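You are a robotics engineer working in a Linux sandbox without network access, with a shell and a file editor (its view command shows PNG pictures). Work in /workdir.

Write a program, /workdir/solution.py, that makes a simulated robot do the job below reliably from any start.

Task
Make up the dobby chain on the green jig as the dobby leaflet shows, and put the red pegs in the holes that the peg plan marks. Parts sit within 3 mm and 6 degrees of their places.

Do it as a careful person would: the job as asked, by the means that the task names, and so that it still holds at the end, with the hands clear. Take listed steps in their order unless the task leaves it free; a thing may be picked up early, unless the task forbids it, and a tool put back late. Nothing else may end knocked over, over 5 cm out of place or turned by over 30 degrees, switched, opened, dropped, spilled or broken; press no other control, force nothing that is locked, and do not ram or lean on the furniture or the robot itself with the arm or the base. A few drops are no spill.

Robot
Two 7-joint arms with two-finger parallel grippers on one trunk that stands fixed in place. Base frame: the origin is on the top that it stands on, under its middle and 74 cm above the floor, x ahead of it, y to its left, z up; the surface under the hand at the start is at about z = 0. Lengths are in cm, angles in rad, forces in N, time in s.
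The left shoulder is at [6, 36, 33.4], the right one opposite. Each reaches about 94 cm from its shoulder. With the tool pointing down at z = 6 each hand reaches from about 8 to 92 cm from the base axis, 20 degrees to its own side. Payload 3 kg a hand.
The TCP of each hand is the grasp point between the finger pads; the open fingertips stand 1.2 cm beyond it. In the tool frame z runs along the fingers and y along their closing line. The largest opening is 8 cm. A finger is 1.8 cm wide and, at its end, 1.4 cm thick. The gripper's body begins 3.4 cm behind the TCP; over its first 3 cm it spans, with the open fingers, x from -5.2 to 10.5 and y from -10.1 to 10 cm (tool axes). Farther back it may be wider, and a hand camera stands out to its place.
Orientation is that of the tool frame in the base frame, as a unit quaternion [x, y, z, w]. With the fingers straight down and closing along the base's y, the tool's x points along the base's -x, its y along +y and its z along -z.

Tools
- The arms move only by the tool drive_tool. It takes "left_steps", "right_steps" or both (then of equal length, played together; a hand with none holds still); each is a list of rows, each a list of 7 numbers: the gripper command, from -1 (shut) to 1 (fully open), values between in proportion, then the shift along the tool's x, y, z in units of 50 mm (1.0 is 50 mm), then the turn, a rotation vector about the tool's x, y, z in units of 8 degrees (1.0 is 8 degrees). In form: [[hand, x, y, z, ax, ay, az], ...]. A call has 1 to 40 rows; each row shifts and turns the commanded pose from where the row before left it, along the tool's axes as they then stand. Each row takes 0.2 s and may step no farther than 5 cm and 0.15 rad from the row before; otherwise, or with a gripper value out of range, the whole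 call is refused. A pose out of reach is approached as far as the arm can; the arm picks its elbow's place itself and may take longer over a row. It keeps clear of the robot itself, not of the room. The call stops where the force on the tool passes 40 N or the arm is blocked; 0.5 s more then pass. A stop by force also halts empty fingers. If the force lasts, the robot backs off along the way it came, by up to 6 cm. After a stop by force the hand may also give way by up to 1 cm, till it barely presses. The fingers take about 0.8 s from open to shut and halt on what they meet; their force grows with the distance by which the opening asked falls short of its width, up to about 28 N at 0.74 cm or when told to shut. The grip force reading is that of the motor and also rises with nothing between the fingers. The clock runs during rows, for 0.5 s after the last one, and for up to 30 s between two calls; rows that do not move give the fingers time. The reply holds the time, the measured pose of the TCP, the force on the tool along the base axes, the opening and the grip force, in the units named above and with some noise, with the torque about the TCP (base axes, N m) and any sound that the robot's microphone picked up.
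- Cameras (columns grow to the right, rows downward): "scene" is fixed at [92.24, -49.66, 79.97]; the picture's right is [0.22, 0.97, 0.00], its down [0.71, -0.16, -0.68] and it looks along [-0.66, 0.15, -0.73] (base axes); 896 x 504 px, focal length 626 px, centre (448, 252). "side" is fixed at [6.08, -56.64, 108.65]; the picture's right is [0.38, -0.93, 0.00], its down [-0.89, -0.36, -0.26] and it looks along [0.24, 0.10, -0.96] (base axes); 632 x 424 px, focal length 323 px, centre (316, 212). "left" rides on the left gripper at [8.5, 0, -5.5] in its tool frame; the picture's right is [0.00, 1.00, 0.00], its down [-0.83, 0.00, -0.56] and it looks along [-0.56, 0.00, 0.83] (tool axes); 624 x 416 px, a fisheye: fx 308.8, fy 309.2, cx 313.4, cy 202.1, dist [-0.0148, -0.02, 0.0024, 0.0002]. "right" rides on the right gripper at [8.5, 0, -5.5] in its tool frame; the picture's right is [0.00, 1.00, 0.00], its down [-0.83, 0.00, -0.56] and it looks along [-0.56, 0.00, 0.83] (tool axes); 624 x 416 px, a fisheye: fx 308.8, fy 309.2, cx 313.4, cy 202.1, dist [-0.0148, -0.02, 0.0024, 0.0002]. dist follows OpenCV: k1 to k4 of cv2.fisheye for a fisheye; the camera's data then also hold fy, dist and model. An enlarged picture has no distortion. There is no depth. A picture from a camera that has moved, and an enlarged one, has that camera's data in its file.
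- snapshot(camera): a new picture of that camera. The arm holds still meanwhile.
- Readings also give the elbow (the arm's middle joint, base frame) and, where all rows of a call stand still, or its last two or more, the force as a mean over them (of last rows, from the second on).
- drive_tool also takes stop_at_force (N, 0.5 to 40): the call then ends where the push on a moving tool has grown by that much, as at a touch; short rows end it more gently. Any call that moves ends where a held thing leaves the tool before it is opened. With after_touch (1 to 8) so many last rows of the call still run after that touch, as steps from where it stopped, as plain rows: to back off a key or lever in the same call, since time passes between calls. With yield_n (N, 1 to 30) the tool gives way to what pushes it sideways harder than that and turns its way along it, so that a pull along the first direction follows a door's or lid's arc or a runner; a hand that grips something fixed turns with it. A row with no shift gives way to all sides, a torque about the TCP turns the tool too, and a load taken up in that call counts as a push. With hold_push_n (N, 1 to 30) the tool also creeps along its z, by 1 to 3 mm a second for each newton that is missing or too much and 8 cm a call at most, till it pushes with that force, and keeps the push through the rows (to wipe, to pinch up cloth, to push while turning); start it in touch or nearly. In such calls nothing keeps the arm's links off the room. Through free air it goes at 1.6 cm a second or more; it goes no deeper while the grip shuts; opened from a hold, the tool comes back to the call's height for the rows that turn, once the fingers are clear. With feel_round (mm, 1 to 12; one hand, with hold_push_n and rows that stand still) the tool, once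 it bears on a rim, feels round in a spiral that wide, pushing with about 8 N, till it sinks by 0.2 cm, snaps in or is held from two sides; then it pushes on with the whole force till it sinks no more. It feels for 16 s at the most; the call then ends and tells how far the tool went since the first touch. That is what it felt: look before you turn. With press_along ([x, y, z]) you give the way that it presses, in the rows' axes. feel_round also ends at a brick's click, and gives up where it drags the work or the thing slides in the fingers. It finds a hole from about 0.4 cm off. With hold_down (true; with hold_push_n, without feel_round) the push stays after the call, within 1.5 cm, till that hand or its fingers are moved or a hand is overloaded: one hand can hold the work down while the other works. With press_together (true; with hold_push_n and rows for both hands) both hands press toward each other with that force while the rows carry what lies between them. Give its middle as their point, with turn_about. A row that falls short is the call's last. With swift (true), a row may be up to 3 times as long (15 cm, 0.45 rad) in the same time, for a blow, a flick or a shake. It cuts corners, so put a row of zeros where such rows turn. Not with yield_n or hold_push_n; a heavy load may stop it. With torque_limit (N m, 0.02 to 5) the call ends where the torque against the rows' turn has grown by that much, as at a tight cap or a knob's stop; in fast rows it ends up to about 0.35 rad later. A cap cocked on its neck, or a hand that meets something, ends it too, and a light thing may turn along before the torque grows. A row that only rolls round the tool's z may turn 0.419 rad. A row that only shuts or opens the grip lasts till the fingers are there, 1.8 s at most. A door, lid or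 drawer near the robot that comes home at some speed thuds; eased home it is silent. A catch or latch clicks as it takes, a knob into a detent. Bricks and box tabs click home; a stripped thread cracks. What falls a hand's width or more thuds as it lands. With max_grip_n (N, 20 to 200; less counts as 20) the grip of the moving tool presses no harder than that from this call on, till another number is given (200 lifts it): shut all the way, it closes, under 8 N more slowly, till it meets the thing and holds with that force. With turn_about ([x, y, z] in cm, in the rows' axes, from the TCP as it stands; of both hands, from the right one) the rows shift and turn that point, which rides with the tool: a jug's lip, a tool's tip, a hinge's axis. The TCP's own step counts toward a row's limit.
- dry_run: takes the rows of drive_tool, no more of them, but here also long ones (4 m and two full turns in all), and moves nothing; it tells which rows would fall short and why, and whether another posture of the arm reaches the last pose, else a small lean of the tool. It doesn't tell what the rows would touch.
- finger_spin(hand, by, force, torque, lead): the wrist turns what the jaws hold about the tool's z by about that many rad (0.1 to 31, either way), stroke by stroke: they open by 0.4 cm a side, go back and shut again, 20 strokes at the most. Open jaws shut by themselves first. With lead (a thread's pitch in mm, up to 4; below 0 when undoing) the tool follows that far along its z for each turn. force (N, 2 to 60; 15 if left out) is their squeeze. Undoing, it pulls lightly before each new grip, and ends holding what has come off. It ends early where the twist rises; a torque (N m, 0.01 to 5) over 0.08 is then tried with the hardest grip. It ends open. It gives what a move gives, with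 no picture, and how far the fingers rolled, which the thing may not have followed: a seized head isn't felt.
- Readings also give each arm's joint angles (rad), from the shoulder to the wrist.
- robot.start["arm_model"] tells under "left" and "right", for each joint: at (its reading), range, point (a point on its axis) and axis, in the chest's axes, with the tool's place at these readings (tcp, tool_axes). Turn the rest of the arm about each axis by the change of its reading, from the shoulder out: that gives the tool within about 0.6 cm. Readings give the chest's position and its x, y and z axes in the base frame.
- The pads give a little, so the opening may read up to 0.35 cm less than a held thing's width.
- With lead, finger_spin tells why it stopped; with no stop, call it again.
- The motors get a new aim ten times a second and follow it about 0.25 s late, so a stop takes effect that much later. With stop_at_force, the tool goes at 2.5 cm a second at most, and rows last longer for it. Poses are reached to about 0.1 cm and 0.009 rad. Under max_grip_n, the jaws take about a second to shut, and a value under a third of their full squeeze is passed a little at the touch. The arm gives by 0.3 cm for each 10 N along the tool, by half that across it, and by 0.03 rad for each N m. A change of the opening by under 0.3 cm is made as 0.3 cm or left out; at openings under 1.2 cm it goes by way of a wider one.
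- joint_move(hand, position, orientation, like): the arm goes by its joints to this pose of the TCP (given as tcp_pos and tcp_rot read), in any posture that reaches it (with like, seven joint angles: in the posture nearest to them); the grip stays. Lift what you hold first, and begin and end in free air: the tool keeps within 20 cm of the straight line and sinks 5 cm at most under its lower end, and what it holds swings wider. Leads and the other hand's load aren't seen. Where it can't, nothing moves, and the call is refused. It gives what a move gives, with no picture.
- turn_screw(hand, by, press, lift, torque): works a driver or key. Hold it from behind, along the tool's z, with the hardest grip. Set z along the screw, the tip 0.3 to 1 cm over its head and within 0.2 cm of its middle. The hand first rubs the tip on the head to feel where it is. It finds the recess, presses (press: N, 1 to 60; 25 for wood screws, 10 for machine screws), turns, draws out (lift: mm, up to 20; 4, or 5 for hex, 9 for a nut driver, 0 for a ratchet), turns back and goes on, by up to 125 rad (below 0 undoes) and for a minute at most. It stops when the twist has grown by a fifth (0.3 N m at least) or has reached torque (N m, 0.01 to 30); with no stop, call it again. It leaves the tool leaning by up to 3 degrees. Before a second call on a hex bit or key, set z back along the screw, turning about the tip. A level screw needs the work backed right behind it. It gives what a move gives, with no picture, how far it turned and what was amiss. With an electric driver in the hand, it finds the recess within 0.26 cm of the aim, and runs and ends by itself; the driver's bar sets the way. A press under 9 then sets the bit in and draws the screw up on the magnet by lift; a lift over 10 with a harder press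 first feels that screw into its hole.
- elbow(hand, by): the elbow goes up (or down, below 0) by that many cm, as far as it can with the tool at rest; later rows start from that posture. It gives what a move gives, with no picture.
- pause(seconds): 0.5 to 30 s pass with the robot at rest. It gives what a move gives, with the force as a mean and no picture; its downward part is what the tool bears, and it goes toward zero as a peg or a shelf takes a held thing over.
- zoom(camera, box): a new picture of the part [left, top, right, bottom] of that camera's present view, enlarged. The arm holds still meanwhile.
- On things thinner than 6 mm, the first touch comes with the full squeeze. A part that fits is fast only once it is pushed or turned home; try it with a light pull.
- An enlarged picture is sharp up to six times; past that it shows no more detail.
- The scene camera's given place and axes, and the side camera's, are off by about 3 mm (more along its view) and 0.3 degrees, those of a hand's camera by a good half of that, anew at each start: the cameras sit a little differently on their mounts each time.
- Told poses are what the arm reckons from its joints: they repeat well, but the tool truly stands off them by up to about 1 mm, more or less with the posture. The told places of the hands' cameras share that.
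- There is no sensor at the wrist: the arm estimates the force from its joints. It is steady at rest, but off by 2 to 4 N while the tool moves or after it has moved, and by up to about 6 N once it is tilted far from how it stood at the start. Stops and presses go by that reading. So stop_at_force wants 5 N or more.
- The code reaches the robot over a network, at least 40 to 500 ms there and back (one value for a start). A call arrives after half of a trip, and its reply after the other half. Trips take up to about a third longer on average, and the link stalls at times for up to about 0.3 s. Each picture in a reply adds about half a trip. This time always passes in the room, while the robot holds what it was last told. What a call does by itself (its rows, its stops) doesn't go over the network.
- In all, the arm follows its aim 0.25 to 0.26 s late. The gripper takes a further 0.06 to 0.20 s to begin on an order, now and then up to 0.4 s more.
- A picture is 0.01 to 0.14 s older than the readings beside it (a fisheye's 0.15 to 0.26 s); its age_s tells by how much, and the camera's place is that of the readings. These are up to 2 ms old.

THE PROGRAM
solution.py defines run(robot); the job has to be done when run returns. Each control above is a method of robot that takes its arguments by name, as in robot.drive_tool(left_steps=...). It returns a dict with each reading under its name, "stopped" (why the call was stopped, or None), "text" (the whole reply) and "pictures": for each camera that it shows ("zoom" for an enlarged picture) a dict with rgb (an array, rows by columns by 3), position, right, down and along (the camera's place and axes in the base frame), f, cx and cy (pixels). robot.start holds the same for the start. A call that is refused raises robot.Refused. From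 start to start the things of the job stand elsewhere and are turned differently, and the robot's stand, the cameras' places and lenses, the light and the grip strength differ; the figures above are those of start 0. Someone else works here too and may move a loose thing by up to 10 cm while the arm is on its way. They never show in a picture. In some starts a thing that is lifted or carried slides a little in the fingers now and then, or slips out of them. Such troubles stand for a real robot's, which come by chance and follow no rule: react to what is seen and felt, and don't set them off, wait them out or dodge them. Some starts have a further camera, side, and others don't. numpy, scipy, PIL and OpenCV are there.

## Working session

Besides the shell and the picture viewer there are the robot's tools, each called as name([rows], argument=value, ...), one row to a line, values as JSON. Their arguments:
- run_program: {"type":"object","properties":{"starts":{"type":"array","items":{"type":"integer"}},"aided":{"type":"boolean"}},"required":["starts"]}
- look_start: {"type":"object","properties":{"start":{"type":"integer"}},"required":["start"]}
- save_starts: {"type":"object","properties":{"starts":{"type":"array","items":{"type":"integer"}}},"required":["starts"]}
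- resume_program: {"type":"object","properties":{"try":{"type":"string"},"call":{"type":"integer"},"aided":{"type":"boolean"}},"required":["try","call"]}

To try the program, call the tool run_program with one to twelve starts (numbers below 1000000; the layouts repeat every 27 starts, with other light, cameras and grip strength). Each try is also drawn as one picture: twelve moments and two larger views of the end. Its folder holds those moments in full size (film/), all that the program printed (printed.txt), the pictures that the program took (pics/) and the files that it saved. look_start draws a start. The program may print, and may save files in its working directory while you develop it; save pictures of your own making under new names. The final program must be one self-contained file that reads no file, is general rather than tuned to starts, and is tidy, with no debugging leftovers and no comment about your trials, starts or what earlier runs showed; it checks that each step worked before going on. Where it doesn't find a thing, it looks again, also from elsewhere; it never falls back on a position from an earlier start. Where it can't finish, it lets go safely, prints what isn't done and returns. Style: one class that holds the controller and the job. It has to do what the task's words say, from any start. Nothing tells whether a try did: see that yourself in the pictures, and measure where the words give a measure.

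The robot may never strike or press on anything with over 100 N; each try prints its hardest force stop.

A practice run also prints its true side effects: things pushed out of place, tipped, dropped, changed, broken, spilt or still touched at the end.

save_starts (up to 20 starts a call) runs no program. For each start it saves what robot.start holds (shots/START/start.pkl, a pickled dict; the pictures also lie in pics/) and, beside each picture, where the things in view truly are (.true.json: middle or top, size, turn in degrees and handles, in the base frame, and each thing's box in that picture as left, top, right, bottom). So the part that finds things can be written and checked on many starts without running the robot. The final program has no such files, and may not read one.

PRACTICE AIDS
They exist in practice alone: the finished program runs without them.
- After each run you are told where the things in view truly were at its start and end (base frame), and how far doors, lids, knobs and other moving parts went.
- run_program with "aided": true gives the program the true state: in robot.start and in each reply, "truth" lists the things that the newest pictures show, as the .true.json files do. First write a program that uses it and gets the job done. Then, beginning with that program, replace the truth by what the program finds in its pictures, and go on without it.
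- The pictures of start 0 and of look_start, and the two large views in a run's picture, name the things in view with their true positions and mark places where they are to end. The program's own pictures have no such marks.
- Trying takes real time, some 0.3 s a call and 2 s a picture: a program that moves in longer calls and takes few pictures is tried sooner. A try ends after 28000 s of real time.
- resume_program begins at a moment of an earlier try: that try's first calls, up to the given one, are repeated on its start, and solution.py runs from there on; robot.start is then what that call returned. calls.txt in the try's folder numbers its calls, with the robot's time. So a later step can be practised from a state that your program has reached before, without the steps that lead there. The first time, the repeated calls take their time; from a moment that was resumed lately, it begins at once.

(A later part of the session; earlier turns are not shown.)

```bash
cd /workdir && cat dev/ev.sh dev/lg.sh && dev/ev.sh 033_start93 0 70 200
```

```text
# ev.sh run [from line] [n lines]: the events of a run
grep -E '^\[[0-9]+\] (push|rake done|inspect done|set_aside done|loosen|pick [lr]|insert done|rest [lr]|hand_over|survey done|!!)|stopped' runs/$1/dbg.txt | grep -v -E "stop_at_force': 8.*force|!! no route" | sed -E 's/ +/ /g; s/done [0-9.]+s/done/; s/\[ /[/g; s/ \]/]/g' | tail -n +${2:-1} | head -${3:-60} | cut -c1-${4:-150}
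#!/bin/bash
# lg.sh run from to : log lines between call numbers, without chatter
awk -v a=$2 -v b=$3 '/^\[/{n=substr($1,2)+0} n>=a&&n<=b' /workdir/runs/$1/dbg.txt | grep -v -E "^(left|right)_|\] (gauge|sight|pick) $" | sed -E 's/stopped in row ([0-9]+) \((left|right) hand\): the force on the tool changed.*/TOUCH r\1/; s/ +/ /g' | cut -c1-${4:-170}
[99] inspect done [32.57 -42.08 1.1] z[0. 0. 1.] yaw73.3 sure | err [-0.03 -0.08 0.] tyaw 163.0 ttilt 0
[113] inspect done [4.97 -23.1 1.1] z[0. 0. 1.] yaw16.7 sure | err [-0.03 -0.1 0.] tyaw -73.0 ttilt 0
[126] inspect done [8.16 -11.16 1.1] z[0. 0. 1.] yaw72.7 sure | err [-0.04 -0.06 0.] tyaw 163.0 ttilt 0
[139] inspect done [49.91 -33.9 1.1] z[0. 0. 1.] yaw97.6 sure | err [0.01 -0. 0.] tyaw 8.0 ttilt 0
[155] inspect done [10.48 -23.98 1.1] z[0. 0. 1.] yaw131.4 sure | err [-0.02 -0.08 0.] tyaw -139.0 ttilt 0
[166] inspect done [16.74 -29.27 1.1] z[0. 0. 1.] yaw0.2 sure | err [-0.06 0.03 0.] tyaw -90.0 ttilt 0
[175] inspect done [26.7 -12.53 0.6] z[-0.04 -1. 0.] yaw-92.2 sure | err [-0.1 -0.03 0.] tyaw -2.0 ttilt 90
[184] inspect done [36.76 -10.88 0.6] z[1. -0.01 0.] yaw-0.8 sure | err [-0.04 0.02 0.] tyaw 89.0 ttilt 90
[193] inspect done [33.01 16.19 2.17] z[0. 0. 1.] yaw0.0 sure 
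[202] inspect done [18.53 7.44 0.6] z[-1. -0.04 0.] yaw-177.6 sure 
[202] survey done 
[202] set_aside done False
[202] loosen link [4.97 -23.1 1.1] z[0. 0. 1.] yaw16.7
[202] push left draw [3.06 2.57 0.] cost -2.7 tool [-2.76 -23.21 1.72] z[-0.08 -0.43 -0.9] yaw80.0
[216] inspect done [6.8 -25.83 1.1] z[0. -0. -1.] yaw11.4 sure | err [-0.1 -0.13 0.] tyaw 101.0 ttilt 180
[216] push done [6.8 -25.83 1.1] z[0. -0. -1.] yaw11.4
[216] loosen done True
[216] set_aside done False
[216] loosen link [6.8 -25.83 1.1] z[0. -0. -1.] yaw11.4
[216] pick left w2.6 pitch0 gap1.00 tool [34.99 39.36 2.2] z[0. 0. -1.] yaw177.1
[223] !! pick the left hand was stopped on its way
[223] !! rake the left hand was stopped on its way
[223] !! loosen the left hand was stopped on its way
[286] inspect done [6.81 -25.81 1.1] z[0. -0. -1.] yaw11.3 sure | err [-0.09 -0.11 0.] tyaw 101.0 ttilt 180
[286] survey done 
[286] set_aside done False
[286] loosen link [6.81 -25.81 1.1] z[0. -0. -1.] yaw11.3
[286] pick left w2.6 pitch15 gap1.00 tool [36.85 32.32 2.39] z[-0.26 -0.02 -0.97] yaw-175.3
[298] push left draw [12.5 0. 0.] cost -1.6 tool [7.49 -12.97 5.51] z[-0.01 -0.04 -1.] yaw-109.6
[309] rest left
[311] joint left 0 [16.65 -14.72 15.89] w 0.0 F [-2.6 -0.3 -0.4] t 593.9 stopped (left hand): the held thing left the tool; the commanded pose is now the measured one
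[311] !! rest the left arm was stopped on its way
[311] !! push the left arm was stopped on its way
[311] !! rake the left arm was stopped on its way
[311] !! loosen the left arm was stopped on its way
[382] inspect done [18.74 -22.64 1.1] z[0. -0. -1.] yaw70.9 sure | err [0.04 0.06 0.] tyaw -19.0 ttilt 180
[388] inspect done [9.58 -26.64 1.1] z[0. -0. -1.] yaw11.2 sure | err [-0.02 -0.04 0.] tyaw 101.0 ttilt 180
[397] inspect done [20.54 -13.9 0.6] z[0.91 -0.41 0.] yaw-24.1 sure | err [0.04 -0. 0.] tyaw -114.0 ttilt 90
[397] survey done 
[397] set_aside done False
[397] loosen link [9.58 -26.64 1.1] z[0. -0. -1.] yaw11.2
[397] pick left w2.6 pitch15 gap0.95 tool [32.18 20.77 2.39] z[-0.26 0.01 -0.97] yaw177.0
[411] push left draw [6.5 0. 0.] cost -3.6 tool [9.54 -16. 2.66] z[0.08 0.24 -0.97] yaw70.1
[417] drive left 19 {'stop_at_force': 6} [9.1 -15.85 5.3] w 2.55 F [-3.9 1. 4.3] t 811.5 stopped in row 8 (left hand): the force on the tool changed by as much as was asked; the commanded pose now lie
[421] rest left
[423] !! refused joint_move it found no way there; nothing moved [2.02 0.68 -1.68 2.82 0.93 0.99 -0.54] [1.99 -0.1 -1.6 2.37 0.26 0.85 -1.49]
[427] drive left 17 {'stop_at_force': 6} [29.48 31.97 2.48] w 2.53 F [-1.7 -2.8 0.6] t 836.6 stopped in row 17 (left hand): the force on the tool changed by as much as was asked; the commanded pose no
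[442] inspect done [29.35 31.89 0.9] z[0. 0. 1.] yaw0.5 sure | err [-0.15 -0.01 0.] tyaw 0.0 ttilt 0
[452] inspect done [9.46 -26.66 1.1] z[0. -0. -1.] yaw11.3 sure | err [-0.14 -0.06 0.] tyaw 101.0 ttilt 180
[452] push done [9.46 -26.66 1.1] z[0. -0. -1.] yaw11.3
[452] rake done True
[452] loosen done True
[452] set_aside done False
[452] loosen link [9.46 -26.66 1.1] z[0. -0. -1.] yaw11.3
[452] pick left w2.6 pitch15 gap1.00 tool [29.08 37.92 2.39] z[-0.26 0.01 -0.97] yaw177.0
[464] push left draw [-6.72 6.72 0.] cost -7.1 tool [20.47 -20.25 5.51] z[-0.08 -0.07 -0.99] yaw-134.9
[469] drive left 5 {'stop_at_force': 10} [21.36 -18.65 11.06] w 2.53 F [-3.6 1.5 0.4] t 907.3 stopped in row 4 (left hand): the force on the tool changed by as much as was asked; the commanded pose no
[469] !! push the left hand was stopped on its way
[469] !! rake the left hand was stopped on its way
[469] !! loosen the left hand was stopped on its way
[471] rest left
[476] drive left 16 {'stop_at_force': 6} [36.45 38.02 2.36] w 2.53 F [-1.1 -0.7 0.2] t 923.1 stopped in row 16 (left hand): the force on the tool changed by as much as was asked; the commanded pose no
[489] inspect done [34. 37.98 0.9] z[0. 0. 1.] yaw179.5 sure | err [-0.1 -0.02 0.] tyaw -1.0 ttilt 0
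[547] inspect done [9.51 -26.75 1.1] z[0. -0. -1.] yaw11.2 sure | err [-0.09 -0.15 0.] tyaw 101.0 ttilt 180
[547] survey done 
[547] set_aside done False
[547] loosen link [9.51 -26.75 1.1] z[0. -0. -1.] yaw11.2
[547] pick left w2.6 pitch15 gap1.00 tool [37.07 37.96 2.39] z[-0.26 0. -0.97] yaw179.5
[559] push left draw [-6.72 6.72 0.] cost -6.9 tool [17.98 -17.12 4.1] z[-0.06 -0.14 -0.99] yaw-115.3
[565] drive left 5 {'stop_at_force': 10} [18.93 -16.96 8.41] w 2.62 F [5.2 -7.8 0.2] t 1106.7 stopped in row 5 (left hand): the force on the tool changed by as much as was asked; the commanded pose no
```

```bash
cd /workdir && dev/ev.sh 033_start45 0 50 200
```

```text
[78] inspect done [20.86 -30.89 1.1] z[0. 0. 1.] yaw80.8 sure | err [0.06 0.01 0.] tyaw 171.0 ttilt 0
[90] inspect done [34.04 -68.44 1.1] z[0. 0. 1.] yaw103.9 sure | err [0.04 0.06 0.] tyaw 14.0 ttilt 0
[99] inspect done [47.48 -54.62 1.1] z[0. 0. 1.] yaw137.9 sure | err [0.08 0.08 0.] tyaw -132.0 ttilt 0
[109] inspect done [45.56 -29.56 1.1] z[0. 0. 1.] yaw162.8 sure | err [0.06 0.04 0.] tyaw -107.0 ttilt 0
[115] inspect done [4.06 -50.78 1.1] z[0. 0. 1.] yaw64.2 sure | err [-0.04 0.02 0.] tyaw 154.0 ttilt 0
[126] inspect done [50.26 -66.69 1.1] z[0. 0. 1.] yaw4.9 sure | err [-0.04 0.11 0.] tyaw 95.0 ttilt 0
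[136] inspect done [17.31 -31.92 0.6] z[0.92 0.4 0.] yaw23.6 sure | err [0.01 0.08 0.] tyaw 113.0 ttilt 90
[145] inspect done [46.47 -21.04 0.6] z[1. -0.07 0.] yaw-3.9 sure | err [-0.03 0.06 0.] tyaw -94.0 ttilt 90
[145] survey done 
[145] set_aside done False
[145] loosen peg [17.31 -31.92 0.6] z[0.92 0.4 0.] yaw23.6
[145] pick left w2.6 pitch15 gap1.00 tool [20.38 -5.95 2.39] z[-0.26 0.02 -0.97] yaw-4.8
[160] push left draw [3.38 -0.91 0.] cost 0.7 tool [16.53 -22.05 4.83] z[-0.01 -0.05 -1.] yaw74.8
[165] drive left 5 {'stop_at_force': 10} [17.67 -21.29 8.74] w 2.56 F [8.1 10.4 -1.6] t 281.5 stopped in row 5 (left hand): the force on the tool changed by as much as was asked; the commanded pose no
[165] !! push the left hand was stopped on its way
[165] !! rake the left hand was stopped on its way
[165] !! loosen the left hand was stopped on its way
[167] drive left 5 [17.86 -21.78 9.65] w 2.56 F [5.4 4.7 -1.5] t 283.5 stopped in row 3 (left hand): the force on the tool passed its limit at 40 N (the readings are from after the stop); the commande
[167] rest left
[171] drive left 17 {'stop_at_force': 6} [15.49 -11.07 2.49] w 2.56 F [2.3 -2. -0.7] t 293.9 stopped in row 17 (left hand): the force on the tool changed by as much as was asked; the commanded pose no
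[184] inspect done [15.48 -9.85 0.9] z[0. 0. 1.] yaw89.8 sure | err [-0.02 0.05 0.] tyaw -90.0 ttilt 0
[215] survey done 
[215] set_aside done False
[215] loosen peg [17.31 -31.92 0.6] z[0.92 0.4 0.] yaw23.6
[215] pick left w2.6 pitch15 gap1.00 tool [42.26 9.4 2.39] z[0.26 0.03 -0.97] yaw-174.2
[230] push left draw [3.38 -0.91 0.] cost 0.7 tool [16.41 -21.93 4.95] z[-0.01 -0.05 -1.] yaw75.3
[235] drive left 5 {'stop_at_force': 10} [18.13 -21.52 9.68] w 2.56 F [4.7 8.9 0.1] t 417.2 stopped in row 5 (left hand): the force on the tool changed by as much as was asked; the commanded pose now 
[235] !! push the left hand was stopped on its way
[235] !! rake the left hand was stopped on its way
[235] !! loosen the left hand was stopped on its way
[237] rest left
[241] drive left 17 {'stop_at_force': 6} [33.3 12.82 2.62] w 2.53 F [1.6 1.2 -1.3] t 432.0 stopped in row 17 (left hand): the force on the tool changed by as much as was asked; the commanded pose now 
[255] inspect done [35.79 12.67 0.9] z[0. 0. 1.] yaw-0.0 sure | err [-0.01 -0.03 0.] tyaw 180.0 ttilt 0
[286] survey done 
[286] set_aside done False
[286] loosen peg [17.31 -31.92 0.6] z[0.92 0.4 0.] yaw23.6
[286] pick left w2.6 pitch15 gap1.00 tool [34.47 0.07 2.39] z[0.26 0.02 -0.97] yaw-174.5
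[301] push left draw [3.38 -0.91 0.] cost 0.7 tool [16.41 -22.02 4.92] z[-0.01 -0.05 -1.] yaw75.0
[306] drive left 5 {'stop_at_force': 10} [18.06 -21.61 9.77] w 2.56 F [6.3 7.3 0.] t 562.6 stopped in row 5 (left hand): the force on the tool changed by as much as was asked; the commanded pose now l
[306] !! push the left hand was stopped on its way
[306] !! rake the left hand was stopped on its way
[306] !! loosen the left hand was stopped on its way
[308] rest left
[312] drive left 16 {'stop_at_force': 6} [33.27 -1.03 2.59] w 2.56 F [0.9 -0.5 -0.2] t 577.1 stopped in row 16 (left hand): the force on the tool changed by as much as was asked; the commanded pose no
[326] inspect done [33.79 -0.89 0.9] z[0. 0. 1.] yaw-179.0 sure | err [-0.01 0.01 0.] tyaw -179.0 ttilt 0
[357] survey done 
[357] set_aside done False
[357] loosen peg [17.31 -31.92 0.6] z[0.92 0.4 0.] yaw23.6
[357] pick right w2.6 pitch15 gap1.00 tool [36.87 -0.84 2.39] z[-0.26 -0. -0.97] yaw-179.0
[368] !! rake the lag is held in a way that won't do for raking
```

```bash
cd /workdir && dev/lg.sh 033_start45 145 171 260; cat dev/d3.py | head -60; ls runs/033_start45 runs/033_start45/film
```

```text
[145] inspect done 1.7s [ 46.47 -21.04 0.6 ] z[ 1. -0.07 0. ] yaw-3.9 sure | err [-0.03 0.06 0. ] tyaw -94.0 ttilt 90
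[145] survey done 58.2s 
 lag [20.3 -5.94 0.9 ] z[0. 0. 1.] yaw175.2 
 lag [42.33 9.41 0.9 ] z[0. 0. 1.] yaw5.8 
 lag [34.55 0.07 0.9 ] z[0. 0. 1.] yaw5.5 
 lag [15.97 6.17 0.9 ] z[0. 0. 1.] yaw-1.6 
 link [ 20.86 -30.89 1.1 ] z[0. 0. 1.] yaw80.8 
 link [ 34.04 -68.44 1.1 ] z[0. 0. 1.] yaw103.9 
 link [ 47.48 -54.62 1.1 ] z[0. 0. 1.] yaw137.9 
 link [ 45.56 -29.56 1.1 ] z[0. 0. 1.] yaw162.8 
 link [ 4.06 -50.78 1.1 ] z[0. 0. 1.] yaw64.2 
 link [ 50.26 -66.69 1.1 ] z[0. 0. 1.] yaw4.9 
 peg [ 12.04 -55.05 1.8 ] z[0. 0. 1.] yaw0.0 
 peg [ 24.49 -67.09 1.8 ] z[0. 0. 1.] yaw0.0 
 peg [ 47.76 -70.33 1.8 ] z[0. 0. 1.] yaw0.0 
 peg [ 37.13 -36.42 1.8 ] z[0. 0. 1.] yaw0.0 
 peg [ 13.26 -44.53 1.8 ] z[0. 0. 1.] yaw0.0 
 peg [ 43.45 -25.68 1.8 ] z[0. 0. 1.] yaw0.0 
 peg [ 21.02 -24.94 1.8 ] z[0. 0. 1.] yaw0.0 
 peg [ 49.2 -35.16 1.8 ] z[0. 0. 1.] yaw0.0 
 peg [ 17.31 -31.92 0.6 ] z[0.92 0.4 0. ] yaw23.6 
 peg [ 46.47 -21.04 0.6 ] z[ 1. -0.07 0. ] yaw-3.9 
[145] set_aside peg [ 17.31 -31.92 0.6 ] z[0.92 0.4 0. ] yaw23.6
[145] set_aside done 0.3s False
[145] loosen peg [ 17.31 -31.92 0.6 ] z[0.92 0.4 0. ] yaw23.6
[145] rake peg [ 17.31 -31.92 0.6 ] z[0.92 0.4 0. ] yaw23.6
[145] pick left w2.6 pitch15 gap1.00 tool [20.38 -5.95 2.39] z[-0.26 0.02 -0.97] yaw-4.8
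[146] joint right 0 [ 42.59 -61.39 25.25] w 8.0 F [-2.4 -1.5 -1.2] t 248.8 
[147] joint right 0 [ 9.07 -79.18 36.95] w 8.0 F [-0.7 -1.9 -0.2] t 251.1 
[148] joint left 0 [52.19 50.14 35.79] w 8.0 F [ 2.2 0.3 -3.2] t 254.6 
[149] joint left 0 [39.77 -5.05 34.54] w 8.0 F [ 2.1 -1.2 -0.9] t 257.3 
[150] joint left 0 [ 23.67 -10.31 11.72] w 8.0 F [ 2.9 1. -2. ] t 258.9 
[152] fit lag q0.65 n181 moved [0.11 0.19 0. ] [ 0. 0. -0.08] | err [0.01 0.25 0. ] tyaw 175.0 ttilt 0
[153] drive left 1 [ 23.67 -10.31 11.69] w 3.93 F [ 3.2 1.1 -1.5] t 261.6 
[154] drive left 4 [20.55 -5.85 6.19] w 3.93 F [ 1.5 1.1 -0.5] t 263.8 
[155] drive left 10 {'stop_at_force': 8} [20.42 -5.77 2.37] w 3.93 F [ 0.8 0.9 -0.8] t 266.4 
[156] drive left 1 [20.41 -5.76 2.37] w 2.56 F [ 0.5 0.7 -0.5] t 267.7 
[157] drive left 3 [20.48 -5.75 6.2 ] w 2.56 F [-0.1 0.9 -1.3] t 268.9 
[158] drive left 6 [ 23.75 -10.23 11.72] w 2.56 F [ 0.2 -1.3 -3. ] t 270.8 
[160] fit lag q0.62 n125 moved [0.05 0.11 0.02] [0.01 0.1 0. ] | err [0.09 0.21 0.06] tyaw 175.0 ttilt 1
[160] gauge done 0.1s tool in part [0.05 0.13 1.45] z[ 0.26 0. -0.97] yaw179.8
[160] push left draw [ 3.38 -0.91 0. ] cost 0.7 tool [ 16.53 -22.05 4.83] z[-0.01 -0.05 -1. ] yaw74.8
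[161] joint left 0 [ 23.12 -21.46 22.77] w 2.56 F [ 2.4 1.4 -2.4] t 275.0 
[162] joint left 0 [ 21.56 -22.38 13.66] w 2.56 F [ 2. 0.6 -2.2] t 276.5 
[164] fit lag q0.65 n126 moved [ 0.07 0.09 -0.02] [ 0.08 -0.02 0. ] | err [ 0. 0.1 -0.05] tyaw -105.0 ttilt 12
[164] gauge done 0.1s tool in part [0.14 0.09 1.49] z[ 0.26 0. -0.97] yaw179.8
[165] drive left 5 {'stop_at_force': 10} [ 17.67 -21.29 8.74] w 2.56 F [ 8.1 10.4 -1.6] t 281.5 TOUCH r5
[165] !! push the left hand was stopped on its way
[165] !! rake the left hand was stopped on its way
[165] !! loosen the left hand was stopped on its way
[166] drive left 1 [ 17.06 -21.5 8.46] w 2.66 F [16.6 24.7 -2.1] t 282.4 
[167] drive left 5 [ 17.86 -21.78 9.65] w 2.56 F [ 5.4 4.7 -1.5] t 283.5 stopped in row 3 (left hand): the force on the tool passed its limit at 40 N (the readings are from after the stop); the commanded pose is now the measured one
[167] rest left
[168] joint left 0 [ 19.28 -13.96 14.98] w 2.56 F [ 0.2 -0.1 -2.7] t 285.9 
[169] joint left 0 [ 15.46 -11.08 11.67] w 2.56 F [-0.2 -0.2 -1.3] t 286.9 
[170] drive left 6 {'stop_at_force': 10} [ 15.52 -11.22 6.28] w 2.56 F [ 0.2 -0.6 -1. ] t 289.8 
[171] drive left 17 {'stop_at_force': 6} [ 15.49 -11.07 2.49] w 2.56 F [ 2.3 -2. -0.7] t 293.9 TOUCH r17
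exec(open('/workdir/dev/data.py').read())
exec(''.join(open(f).read() for f in sorted(glob.glob('/workdir/src/[6-8]*.py'))))
_C={}
def runlog(name):
    if name not in _C:
        f=open(f'/workdir/runs/{name}/views.pkl','rb'); L=Record(views={},fits=[],states=[])
        while True:
            try: k,d=pickle.load(f)
            except Exception: break
            if k=='view': L.views[d['n']]=d
            elif k=='fit': L.fits.append(Record(**d))
            else: L.states.append(d)
        _C[name]=L
    return _C[name]
def view(name,n):
    v=Record(**runlog(name).views[n]); v.rgb=np.ascontiguousarray(cv2.imdecode(v.jpg,1)[...,::-1])
    v.smooth=cv2.GaussianBlur(v.rgb.astype(np.float32),(0,0),0.7); v.cast=np.r_[v.cast,5.3 if (name,v.hand)==('029_start25','right') else 4.6][:3]; v.maps=colour_maps(v.rgb,v.cast)
    v.blocks=hand_blocks(v.tool,v.width)
    return v
def restore(name,n):
    d=[s for s in runlog(name).states if s['n']<=n][-1]; c=DobbyChain(Record(start=d['reading'])); vars(c).update(d); return c
def draw(v,pose,model,im=None,col=(0,255,255),sc=1,boxes=()):
    if im is None: im=cv2.resize(v.rgb,None,fx=sc,fy=sc,interpolation=cv2.INTER_CUBIC)
    P,N,O=outline(v,pose,model,boxes)
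    for a,b in (project(v,P)+.5)*sc-.5: cv2.circle(im,(int(round(a*8)),int(round(b*8))),8,col,-1,cv2.LINE_AA,3)
    return im
def model_of(n): return LAG_TOP if n=='top' else PADS if n=='pads' else MODELS[n]
def crop(im,c,r):
    im=cv2.copyMakeBorder(im,r,r,r,r,cv2.BORDER_CONSTANT); x,y=np.clip(np.round(c).astype(int),0,np.array(im.shape[1::-1])-2*r); return im[y:y+2*r,x:x+2*r]
runs/033_start45:
calls.txt
dbg.txt
film
film.png
pics
printed.txt
solution.py
views.pkl

runs/033_start45/film:
00_0s.png
01_35s.png
02_70s.png
03_125s.png
04_196s.png
05_294s.png
06_428s.png
07_620s.png
08_922s.png
09_1081s.png
10_1306s.png
11_1486s.png
```

```bash
cd /workdir && dev/lg.sh 033_start93 216 226 260; for r in 89; do grep -B12 '!! pick the left hand was stopped' runs/033_start$r/dbg.txt | grep -v -E "^(left|right)_" | cut -c1-260; done; cat dev/dbg.py | head -90
```

```text
[216] fit link q0.02 n233 moved [-0.03 0.05 0. ] [0. 0. 4.06] 
[216] fit link q0.27 n239 moved [-0.13 -0.21 0.03] [ 0. 0. -3.86] | err [-0.22 0.13 0.03] tyaw 101.0 ttilt 180
[216] fit link q0.12 n186 moved [-0.13 0. 0.01] [ 0. 0. -11.86] | err [-1.42 1.35 0.01] tyaw 101.0 ttilt 180
[216] fit link q0.34 n282 moved [-0.18 -0.13 -0.2 ] [ 0. 0. -4.03] | err [-0.24 0.44 -0.71] tyaw 101.0 ttilt 180
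[216] fit link q0.57 n234 moved [ 0.16 -0.44 -1.48] [-8.58 -1.3 -0.01] | err [-0.06 -0.31 -1.45] tyaw 101.0 ttilt 180
[216] fit link q0.39 n322 moved [ 0.03 -0.03 -0.08] [4.59 1.67 0.13] | err [-0.21 0.42 -0.78] tyaw 101.0 ttilt 180
[216] fit link q0.17 n178 moved [-0.1 -0.04 -0.53] [20.59 -0.92 0.98] 
[216] fit link q0.02 n242 moved [ 0.08 -0.08 0.06] [ 1.31 -1.63 0.16] 
[216] fit link q0.59 n233 moved [ 0.05 0.16 -1.64] [45.48 8.33 0.65] | err [-0.07 -0.2 -1.38] tyaw 101.0 ttilt 180
[216] fit link q0.40 n241 moved [ 0.13 -0.18 -0.83] [15.96 3.83 -0.16] | err [-0.19 0.45 -0.57] tyaw 101.0 ttilt 180
[216] fit link q0.56 n232 moved [ 0.19 -0.43 -1.48] [-12.97 21.33 -1.51] | err [-0.03 -0.3 -1.46] tyaw 101.0 ttilt 180
[216] fit link q0.55 n236 moved [ 0.12 -0.45 -1.48] [ -4.2 -23.57 1.44] | err [-0.1 -0.31 -1.46] tyaw 101.0 ttilt 180
[216] fit link q0.40 n242 moved [0.01 0.23 0.62] [25.77 5.68 -0.08] | err [-0.19 0.44 -0.58] tyaw 101.0 ttilt 180
[216] fit link q0.59 n233 moved [ 0.09 -0.34 0.07] [34.82 6.64 0.51] | err [-0.1 -0.13 -0.14] tyaw 101.0 ttilt 180
[216] fit link q0.39 n322 moved [-0.02 -0.04 -0.08] [ 4.96 0.59 25.15] | err [-0.26 0.41 -0.79] tyaw 101.0 ttilt 180
[216] fit link q0.39 n320 moved [ 0.03 -0.03 -0.08] [ 4.43 2.17 -24.7 ] | err [-0.21 0.42 -0.79] tyaw 101.0 ttilt 180
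[216] inspect done 2.5s [ 6.8 -25.83 1.1 ] z[ 0. -0. -1.] yaw11.4 sure | err [-0.1 -0.13 0. ] tyaw 101.0 ttilt 180
[216] push done 2.6s [ 6.8 -25.83 1.1 ] z[ 0. -0. -1.] yaw11.4
[216] loosen done 4.5s True
[216] set_aside link [ 6.8 -25.83 1.1 ] z[ 0. -0. -1.] yaw11.4
[216] set_aside done 0.2s False
[216] loosen link [ 6.8 -25.83 1.1 ] z[ 0. -0. -1.] yaw11.4
[216] rake link [ 6.8 -25.83 1.1 ] z[ 0. -0. -1.] yaw11.4
[216] pick left w2.6 pitch0 gap1.00 tool [34.99 39.36 2.2 ] z[ 0. 0. -1.] yaw177.1
[217] joint left 0 [40.2 19.71 15.25] w 8.01 F [ 1.4 -0.9 -0.1] t 394.6 
[218] joint left 0 [35. 39.36 11.53] w 8.01 F [-2.8 -0.5 -1.3] t 396.1 
[220] fit lag q0.80 n144 moved [0.11 0.06 0. ] [0. 0. 0.01] | err [-0.1 -0.08 0. ] tyaw -3.0 ttilt 0
[221] drive left 1 [35. 39.35 11.52] w 3.92 F [-2.9 -0.3 -1.4] t 398.9 
[222] drive left 3 [35.1 39.43 6.01] w 3.92 F [-1.6 -0.4 1.1] t 400.1 
[223] drive left 10 {'stop_at_force': 8} [35.07 39.37 3.02] w 3.92 F [-2.7 -1. 1.6] t 402.8 TOUCH r10
[223] !! pick the left hand was stopped on its way
[223] !! rake the left hand was stopped on its way
[223] !! loosen the left hand was stopped on its way
[224] drive left 2 [35.07 39.42 5.96] w 3.92 F [-0.4 -0.4 2.1] t 403.9 
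[225] drive left 4 [34.99 39.39 11.59] w 3.92 F [-3.3 -1. 1.7] t 405.3 
[225] survey 
[226] joint left 0 [37. -0.32 24.62] w 3.92 F [ 0.4 -1.8 1. ] t 408.9 
      peg [40.78 -6.93  1.8 ] z[0. 0. 1.] yaw0.0 
      peg [49.88  1.59  1.8 ] z[0. 0. 1.] yaw0.0 
      peg [44.82 -1.07  0.6 ] z[ 0.99 -0.13  0.  ] yaw-7.7 
      peg [18.69 14.82  0.6 ] z[-1.    0.05  0.  ] yaw177.4 
[167] next_pick lag
[167] next_pick done 1.0s [36.73 45.74  0.9 ] z[0. 0. 1.] yaw4.4 left w2.6 pitch15 gap1.00 tool [36.8  45.75  2.39] z[-0.26 -0.02 -0.97] yaw-175.6
[167] pick left w2.6 pitch15 gap1.00 tool [36.8  45.75  2.39] z[-0.26 -0.02 -0.97] yaw-175.6
[168]     joint left 0  [36.78 45.76 11.63] w 8.01 F [1.6 1.9 0.1] t 334.7 
[170]   fit lag q0.70 n194 moved [ 0.05 -0.01  0.  ] [0.   0.   0.03] | err [-0.12  0.03  0.  ] tyaw 5.0 ttilt 0
[171]     drive left 1  [36.81 45.73 11.67] w 3.89 F [1.4 1.6 0.2] t 338.4 
[172]     drive left 3  [36.84 45.73  6.21] w 3.89 F [0.4 0.4 0.9] t 339.9 
[173]     drive left 10 {'stop_at_force': 8} [36.87 45.75  3.17] w 3.89 F [-0.8 -0.1  1.4] t 342.8 stopped in row 10 (left hand): the force on the tool changed by as much as was asked; the commanded pose now lies on the row's line, as far along as the tool got
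[173] !! pick the left hand was stopped on its way


# ================================================================ development add-on
import pickle, time, traceback
np.set_printoptions(precision=2, suppress=True, linewidth=200)
DBG = Record(n=0, out=None, views=None, truth={}, me=None, shots=0, deep=0, stops=[])


def log(*a):
    print(f"[{DBG.n}]", *a, file=DBG.out, flush=True)


def brief(pose):
    return f"{pose[:3, 3]} z{pose[:3, 2]} yaw{np.degrees(np.arctan2(pose[1, 0], pose[0, 0])):.1f}"


_call = DobbyChain.call
def call(self, control, **arguments):
    DBG.n += 1
    try:
        r = _call(self, control, **arguments)
    except self.robot.Refused as e:
        log("!! refused", control, e, np.array(arguments.get("like", [])), self.posture(arguments.get("hand", "right"))); raise
    hand = arguments.get("hand") or arguments.get("camera") or ("left" if "left_steps" in arguments else "right")
    if control in ("drive_tool", "joint_move"):
        extra = {k: v for k, v in arguments.items() if k in ("stop_at_force", "feel_round")}
        log("   ", control[:5], hand, len(arguments.get(hand + "_steps", [])), extra or "", np.array(r[hand + "_tcp_pos"]), "w", r[hand + "_width"],
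            "F", np.array(r[hand + "_contact_force"]), "t", r["time"], r["stopped"] or "")
        if "short" in r["text"]:
            log("!! short", r["text"][r["text"].index("short") - 40:][:200])
        if r["stopped"] and not extra:
            DBG.stops.append((DBG.n, r["stopped"][:50]))
    if control in ("zoom", "snapshot"):
        DBG.truth = r.get("truth", [])
    return r
DobbyChain.call = call

_develop = DobbyChain.develop
def develop(self, hand, view, tool):
    view = _develop(self, hand, view, tool)
    view.n = DBG.n
    d = {k: v for k, v in vars(view).items() if k not in ("maps", "smooth", "rgb")}
    d.update(hand=hand, tool=tool, cast=self.cast[hand], truth=DBG.truth, width=self.width(hand), error=self.camera_error[hand], load=self.load[hand],
             jpg=cv2.imencode(".jpg", view.rgb[..., ::-1], [cv2.IMWRITE_JPEG_QUALITY, 96, cv2.IMWRITE_JPEG_SAMPLING_FACTOR, cv2.IMWRITE_JPEG_SAMPLING_FACTOR_444])[1])
    pickle.dump(("view", d), DBG.views); DBG.views.flush()
    return view
DobbyChain.develop = develop

NAMES = {"lag": "dobby lag", "link": "brass link", "peg": "dobby peg"}
def versus(kind, pose):
    near = [t for t in DBG.truth if t["name"] == NAMES[kind] and np.linalg.norm(np.array(t["centre"]) - pose[:3, 3]) < 2]
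    t = min(near, key=lambda t: np.linalg.norm(np.array(t["centre"]) - pose[:3, 3]), default=None)
    return "" if t is None else f"| err {pose[:3, 3] - t['centre']} tyaw {t.get('yaw')} ttilt {t.get('tilt')}"

_fit = fit
def fit(views, pose, model, freedom, reaches, boxes=(), axes=np.eye(3)):
    r = _fit(views, pose, model, freedom, reaches, boxes, axes)
    if not DBG.deep:
        name = next((k for k, m in MODELS.items() if m is model), "top" if model is LAG_TOP else "pads")
        way, spin = difference(pose, r.pose)
        log("  fit", name, f"q{r.quality:.2f} n{r.count} moved", way, np.degrees(spin), versus(name, r.pose) if name in NAMES else "")
        pickle.dump(("fit", dict(n=DBG.n, views=[getattr(v, "n", -1) for v in views], name=name, pose=pose, freedom=freedom, reaches=reaches, boxes=boxes, axes=axes, result=r.pose)), DBG.views)
    return r

def wrap(name, before=None, after=None, deep=False):
    inner = getattr(DobbyChain, name)
    def outer(self, *a, **k):
        log(name, before(self, *a) if before else "")
        t = time.process_time(); DBG.deep += deep
        try:
            r = inner(self, *a, **k)
        except RuntimeError as e:
            log("!!", name, e); raise
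        finally:
            DBG.deep -= deep
        if after:
            log(name, f"done {time.process_time() - t:.1f}s", after(self, r, *a))
        return r
    setattr(DobbyChain, name, outer)

def keep(self):
    pickle.dump(("state", dict(n=DBG.n, **{k: getattr(self, k) for k in ("jig", "tall", "low", "parts", "places", "load", "active", "cast", "camera_error")},
                               reading={k: v for k, v in self.reading.items() if k != "pictures"})), DBG.views); DBG.views.flush()
    return ""

def listing(self, *a):
    keep(self)
    return "".join(f"\n      {p.kind} {brief(p.pose)} {'SEATED' if p.place else ''}" for p in self.parts)

def plan(st):
```

```bash
cd /workdir && cat dev/sh.py; python3 dev/sh.py 033_start45 164 234 s1.0 c2; dev/lg.sh 033_start93 464 470 200;  dev/lg.sh 033_start93 559 567 200; dev/ev.sh 033_start93 70 60 170 | grep -E 'push left|drive'; dev/ev.sh 033_start45 50 60 170 | grep -E 'push |drive'
```

```text
# sh.py run n n n ... : pictures with the logged fits drawn (cyan result)
exec(open('/workdir/dev/d3.py').read())
ims=[]; name=None; sc=0.7; cols=3
for a in sys.argv[1:]:
    if '_' in a: name=a; continue
    if a[0]=='s': sc=float(a[1:]); continue
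    if a[0]=='c': cols=int(a[1:]); continue
    n=int(a); v=view(name,n); im=v.rgb.copy()
    for f in runlog(name).fits:
        if n in f.views: draw(v,f.result,model_of(f.name),im,boxes=f.boxes)
    cv2.putText(im,f'{name} {n}',(3,14),0,0.55,(255,255,0),1); ims.append(im)
save('/workdir/dev/v.png',ims,min(cols,len(ims)),sc)
[464] fit lag q0.72 n87 moved [ 0.05 -0.07 -0.02] [-0.14 -2.57 0.02] | err [-0.11 -0.09 0.15] tyaw -3.0 ttilt 3
[464] gauge done 0.1s tool in part [-3.02 -0.07 1.49] z[ 0.31 -0. -0.95] yaw0.1
[464] push left draw [-6.72 6.72 0. ] cost -7.1 tool [ 20.47 -20.25 5.51] z[-0.08 -0.07 -0.99] yaw-134.9
[465] joint left 0 [39.86 5.24 22.22] w 2.53 F [-1.6 -0.1 -1.3] t 899.7 
[466] joint left 0 [ 23.06 -15.87 14.32] w 2.53 F [-0.7 -1.5 0.3] t 902.9 
[468] fit lag q0.73 n86 moved [0.02 0. 0.02] [ 0.04 -0.04 -0. ] | err [ 0.05 -0.09 0.1 ] tyaw 45.0 ttilt 13
[468] gauge done 0.1s tool in part [-3. -0.08 1.47] z[ 0.31 -0. -0.95] yaw0.1
[469] drive left 5 {'stop_at_force': 10} [ 21.36 -18.65 11.06] w 2.53 F [-3.6 1.5 0.4] t 907.3 TOUCH r4
[469] !! push the left hand was stopped on its way
[469] !! rake the left hand was stopped on its way
[469] !! loosen the left hand was stopped on its way
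[470] drive left 2 [ 20.53 -19.92 9.25] w 3.15 F [-0.9 12.1 2.2] t 908.4 
[559] fit lag q0.75 n84 moved [ 0.01 -0.01 0.12] [0. 0.52 0. ] | err [-0.09 -0.02 0.07] tyaw 0.0 ttilt 0
[559] gauge done 0.1s tool in part [-3.13 -0.05 1.46] z[ 0.25 0. -0.97] yaw-0.4
[559] push left draw [-6.72 6.72 0. ] cost -6.9 tool [ 17.98 -17.12 4.1 ] z[-0.06 -0.14 -0.99] yaw-115.3
[560] joint left 0 [ 22.07 -15.65 22.31] w 2.53 F [-0.6 0.1 0. ] t 1098.0 
[561] joint left 0 [ 20.66 -15.87 13.1 ] w 2.53 F [-0.6 -2.3 0.3] t 1100.3 
[562] joint left 0 [ 21.21 -13.18 13.04] w 2.53 F [-1.2 -1.5 0. ] t 1101.4 
[564] fit lag q0.73 n85 moved [ 0.04 0.02 -0.06] [ 0.09 -0.04 0. ] | err [ 0.06 -0.1 0.01] tyaw 65.0 ttilt 6
[564] gauge done 0.1s tool in part [-3.11 -0.08 1.52] z[ 0.25 0. -0.97] yaw-0.4
[565] drive left 5 {'stop_at_force': 10} [ 18.93 -16.96 8.41] w 2.62 F [ 5.2 -7.8 0.2] t 1106.7 TOUCH r5
[565] !! push the left hand was stopped on its way
[565] !! rake the left hand was stopped on its way
[565] !! loosen the left hand was stopped on its way
[566] drive left 1 [ 18.34 -16.83 7.8 ] w 2.86 F [9.4 2.3 0.1] t 1107.6 
[567] drive left 5 [ 20.74 -13.37 12.96] w 2.53 F [ 0.3 -1.5 -0.2] t 1109.3 
[567] rest left
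[565] drive left 5 {'stop_at_force': 10} [18.93 -16.96 8.41] w 2.62 F [5.2 -7.8 0.2] t 1106.7 stopped in row 5 (left hand): the force on the tool changed by as much as wa
[573] drive left 16 {'stop_at_force': 6} [46.58 37.95 2.43] w 2.53 F [-1.4 -2.4 1.3] t 1125.5 stopped in row 16 (left hand): the force on the tool changed by as much as w
[665] push left draw [-6.72 6.72 0.] cost -6.9 tool [16.77 -19.88 3.64] z[0.05 0.09 -0.99] yaw64.9
[671] drive left 5 {'stop_at_force': 10} [17.71 -18.76 8.63] w 2.49 F [-1.2 2.2 -0.8] t 1313.1 stopped in row 5 (left hand): the force on the tool changed by as much as w
[784] push left draw [6.5 0. 0.] cost -3.6 tool [9.45 -16.18 2.59] z[0.09 0.23 -0.97] yaw70.3
[790] drive left 5 {'stop_at_force': 10} [8.93 -15.85 6.23] w 2.55 F [-3.7 3.1 1.2] t 1564.5 stopped in row 5 (left hand): the force on the tool changed by as much as was
[796] drive left 16 {'stop_at_force': 6} [29.63 35.85 2.65] w 2.53 F [-0.8 -2.9 1.] t 1581.2 stopped in row 16 (left hand): the force on the tool changed by as much as wa
[895] push left draw [6.5 0. 0.] cost -3.6 tool [9.45 -16.31 2.59] z[0.08 0.23 -0.97] yaw69.9
[900] drive left 5 {'stop_at_force': 10} [9.08 -16.01 6.36] w 2.57 F [-6. 6.6 1.] t 1784.7 stopped in row 5 (left hand): the force on the tool changed by as much as was a
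[910] drive left 17 {'stop_at_force': 6} [29.63 33.91 2.66] w 2.53 F [-3.8 -1.4 1.4] t 1804.1 stopped in row 16 (left hand): the force on the tool changed by as much as w
[371] drive right 16 {'stop_at_force': 6} [38.42 -1.04 2.45] w 2.55 F [-1. 0.2 -0.2] t 694.1 stopped in row 16 (right hand): the force on the tool changed by as much as w
[428] push left draw [3.38 -0.91 0.] cost 0.7 tool [16.52 -21.91 4.96] z[-0.01 -0.05 -1.] yaw75.1
[433] drive left 5 {'stop_at_force': 10} [18.37 -21.58 9.77] w 2.55 F [4.9 7.4 -1.2] t 807.3 stopped in row 5 (left hand): the force on the tool changed by as much as was
[433] !! push the left hand was stopped on its way
[439] drive left 16 {'stop_at_force': 6} [13.46 -10.92 2.61] w 2.56 F [-0.2 0.8 -1.6] t 819.5 stopped in row 16 (left hand): the force on the tool changed by as much as w
[504] push left draw [3.38 -0.91 0.] cost 0.7 tool [16.41 -21.98 4.86] z[-0.01 -0.04 -1.] yaw75.0
[509] drive left 5 {'stop_at_force': 10} [17.68 -21.97 9.54] w 2.75 F [6.9 0.5 0.1] t 958.6 stopped in row 5 (left hand): the force on the tool changed by as much as was 
[509] !! push the left hand was stopped on its way
[515] drive left 16 {'stop_at_force': 6} [43.54 11. 2.41] w 2.56 F [0.2 0.1 -1.9] t 972.3 stopped in row 16 (left hand): the force on the tool changed by as much as was a
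[573] drive right 16 {'stop_at_force': 6} [30.42 -0.99 2.42] w 2.55 F [-2.2 -2.9 -0.4] t 1085.0 stopped in row 16 (right hand): the force on the tool changed by as much a
[631] push left draw [3.38 -0.91 0.] cost 0.7 tool [16.48 -21.93 4.86] z[-0.02 -0.06 -1.] yaw74.7
[636] drive left 5 {'stop_at_force': 10} [18.14 -21.34 9.38] w 2.56 F [7.1 6.8 -1.4] t 1201.5 stopped in row 5 (left hand): the force on the tool changed by as much as wa
[636] !! push the left hand was stopped on its way
[642] drive left 16 {'stop_at_force': 6} [13.35 -14.9 2.61] w 2.53 F [0.7 -1.5 -1.] t 1214.7 stopped in row 16 (left hand): the force on the tool changed by as much as wa
```

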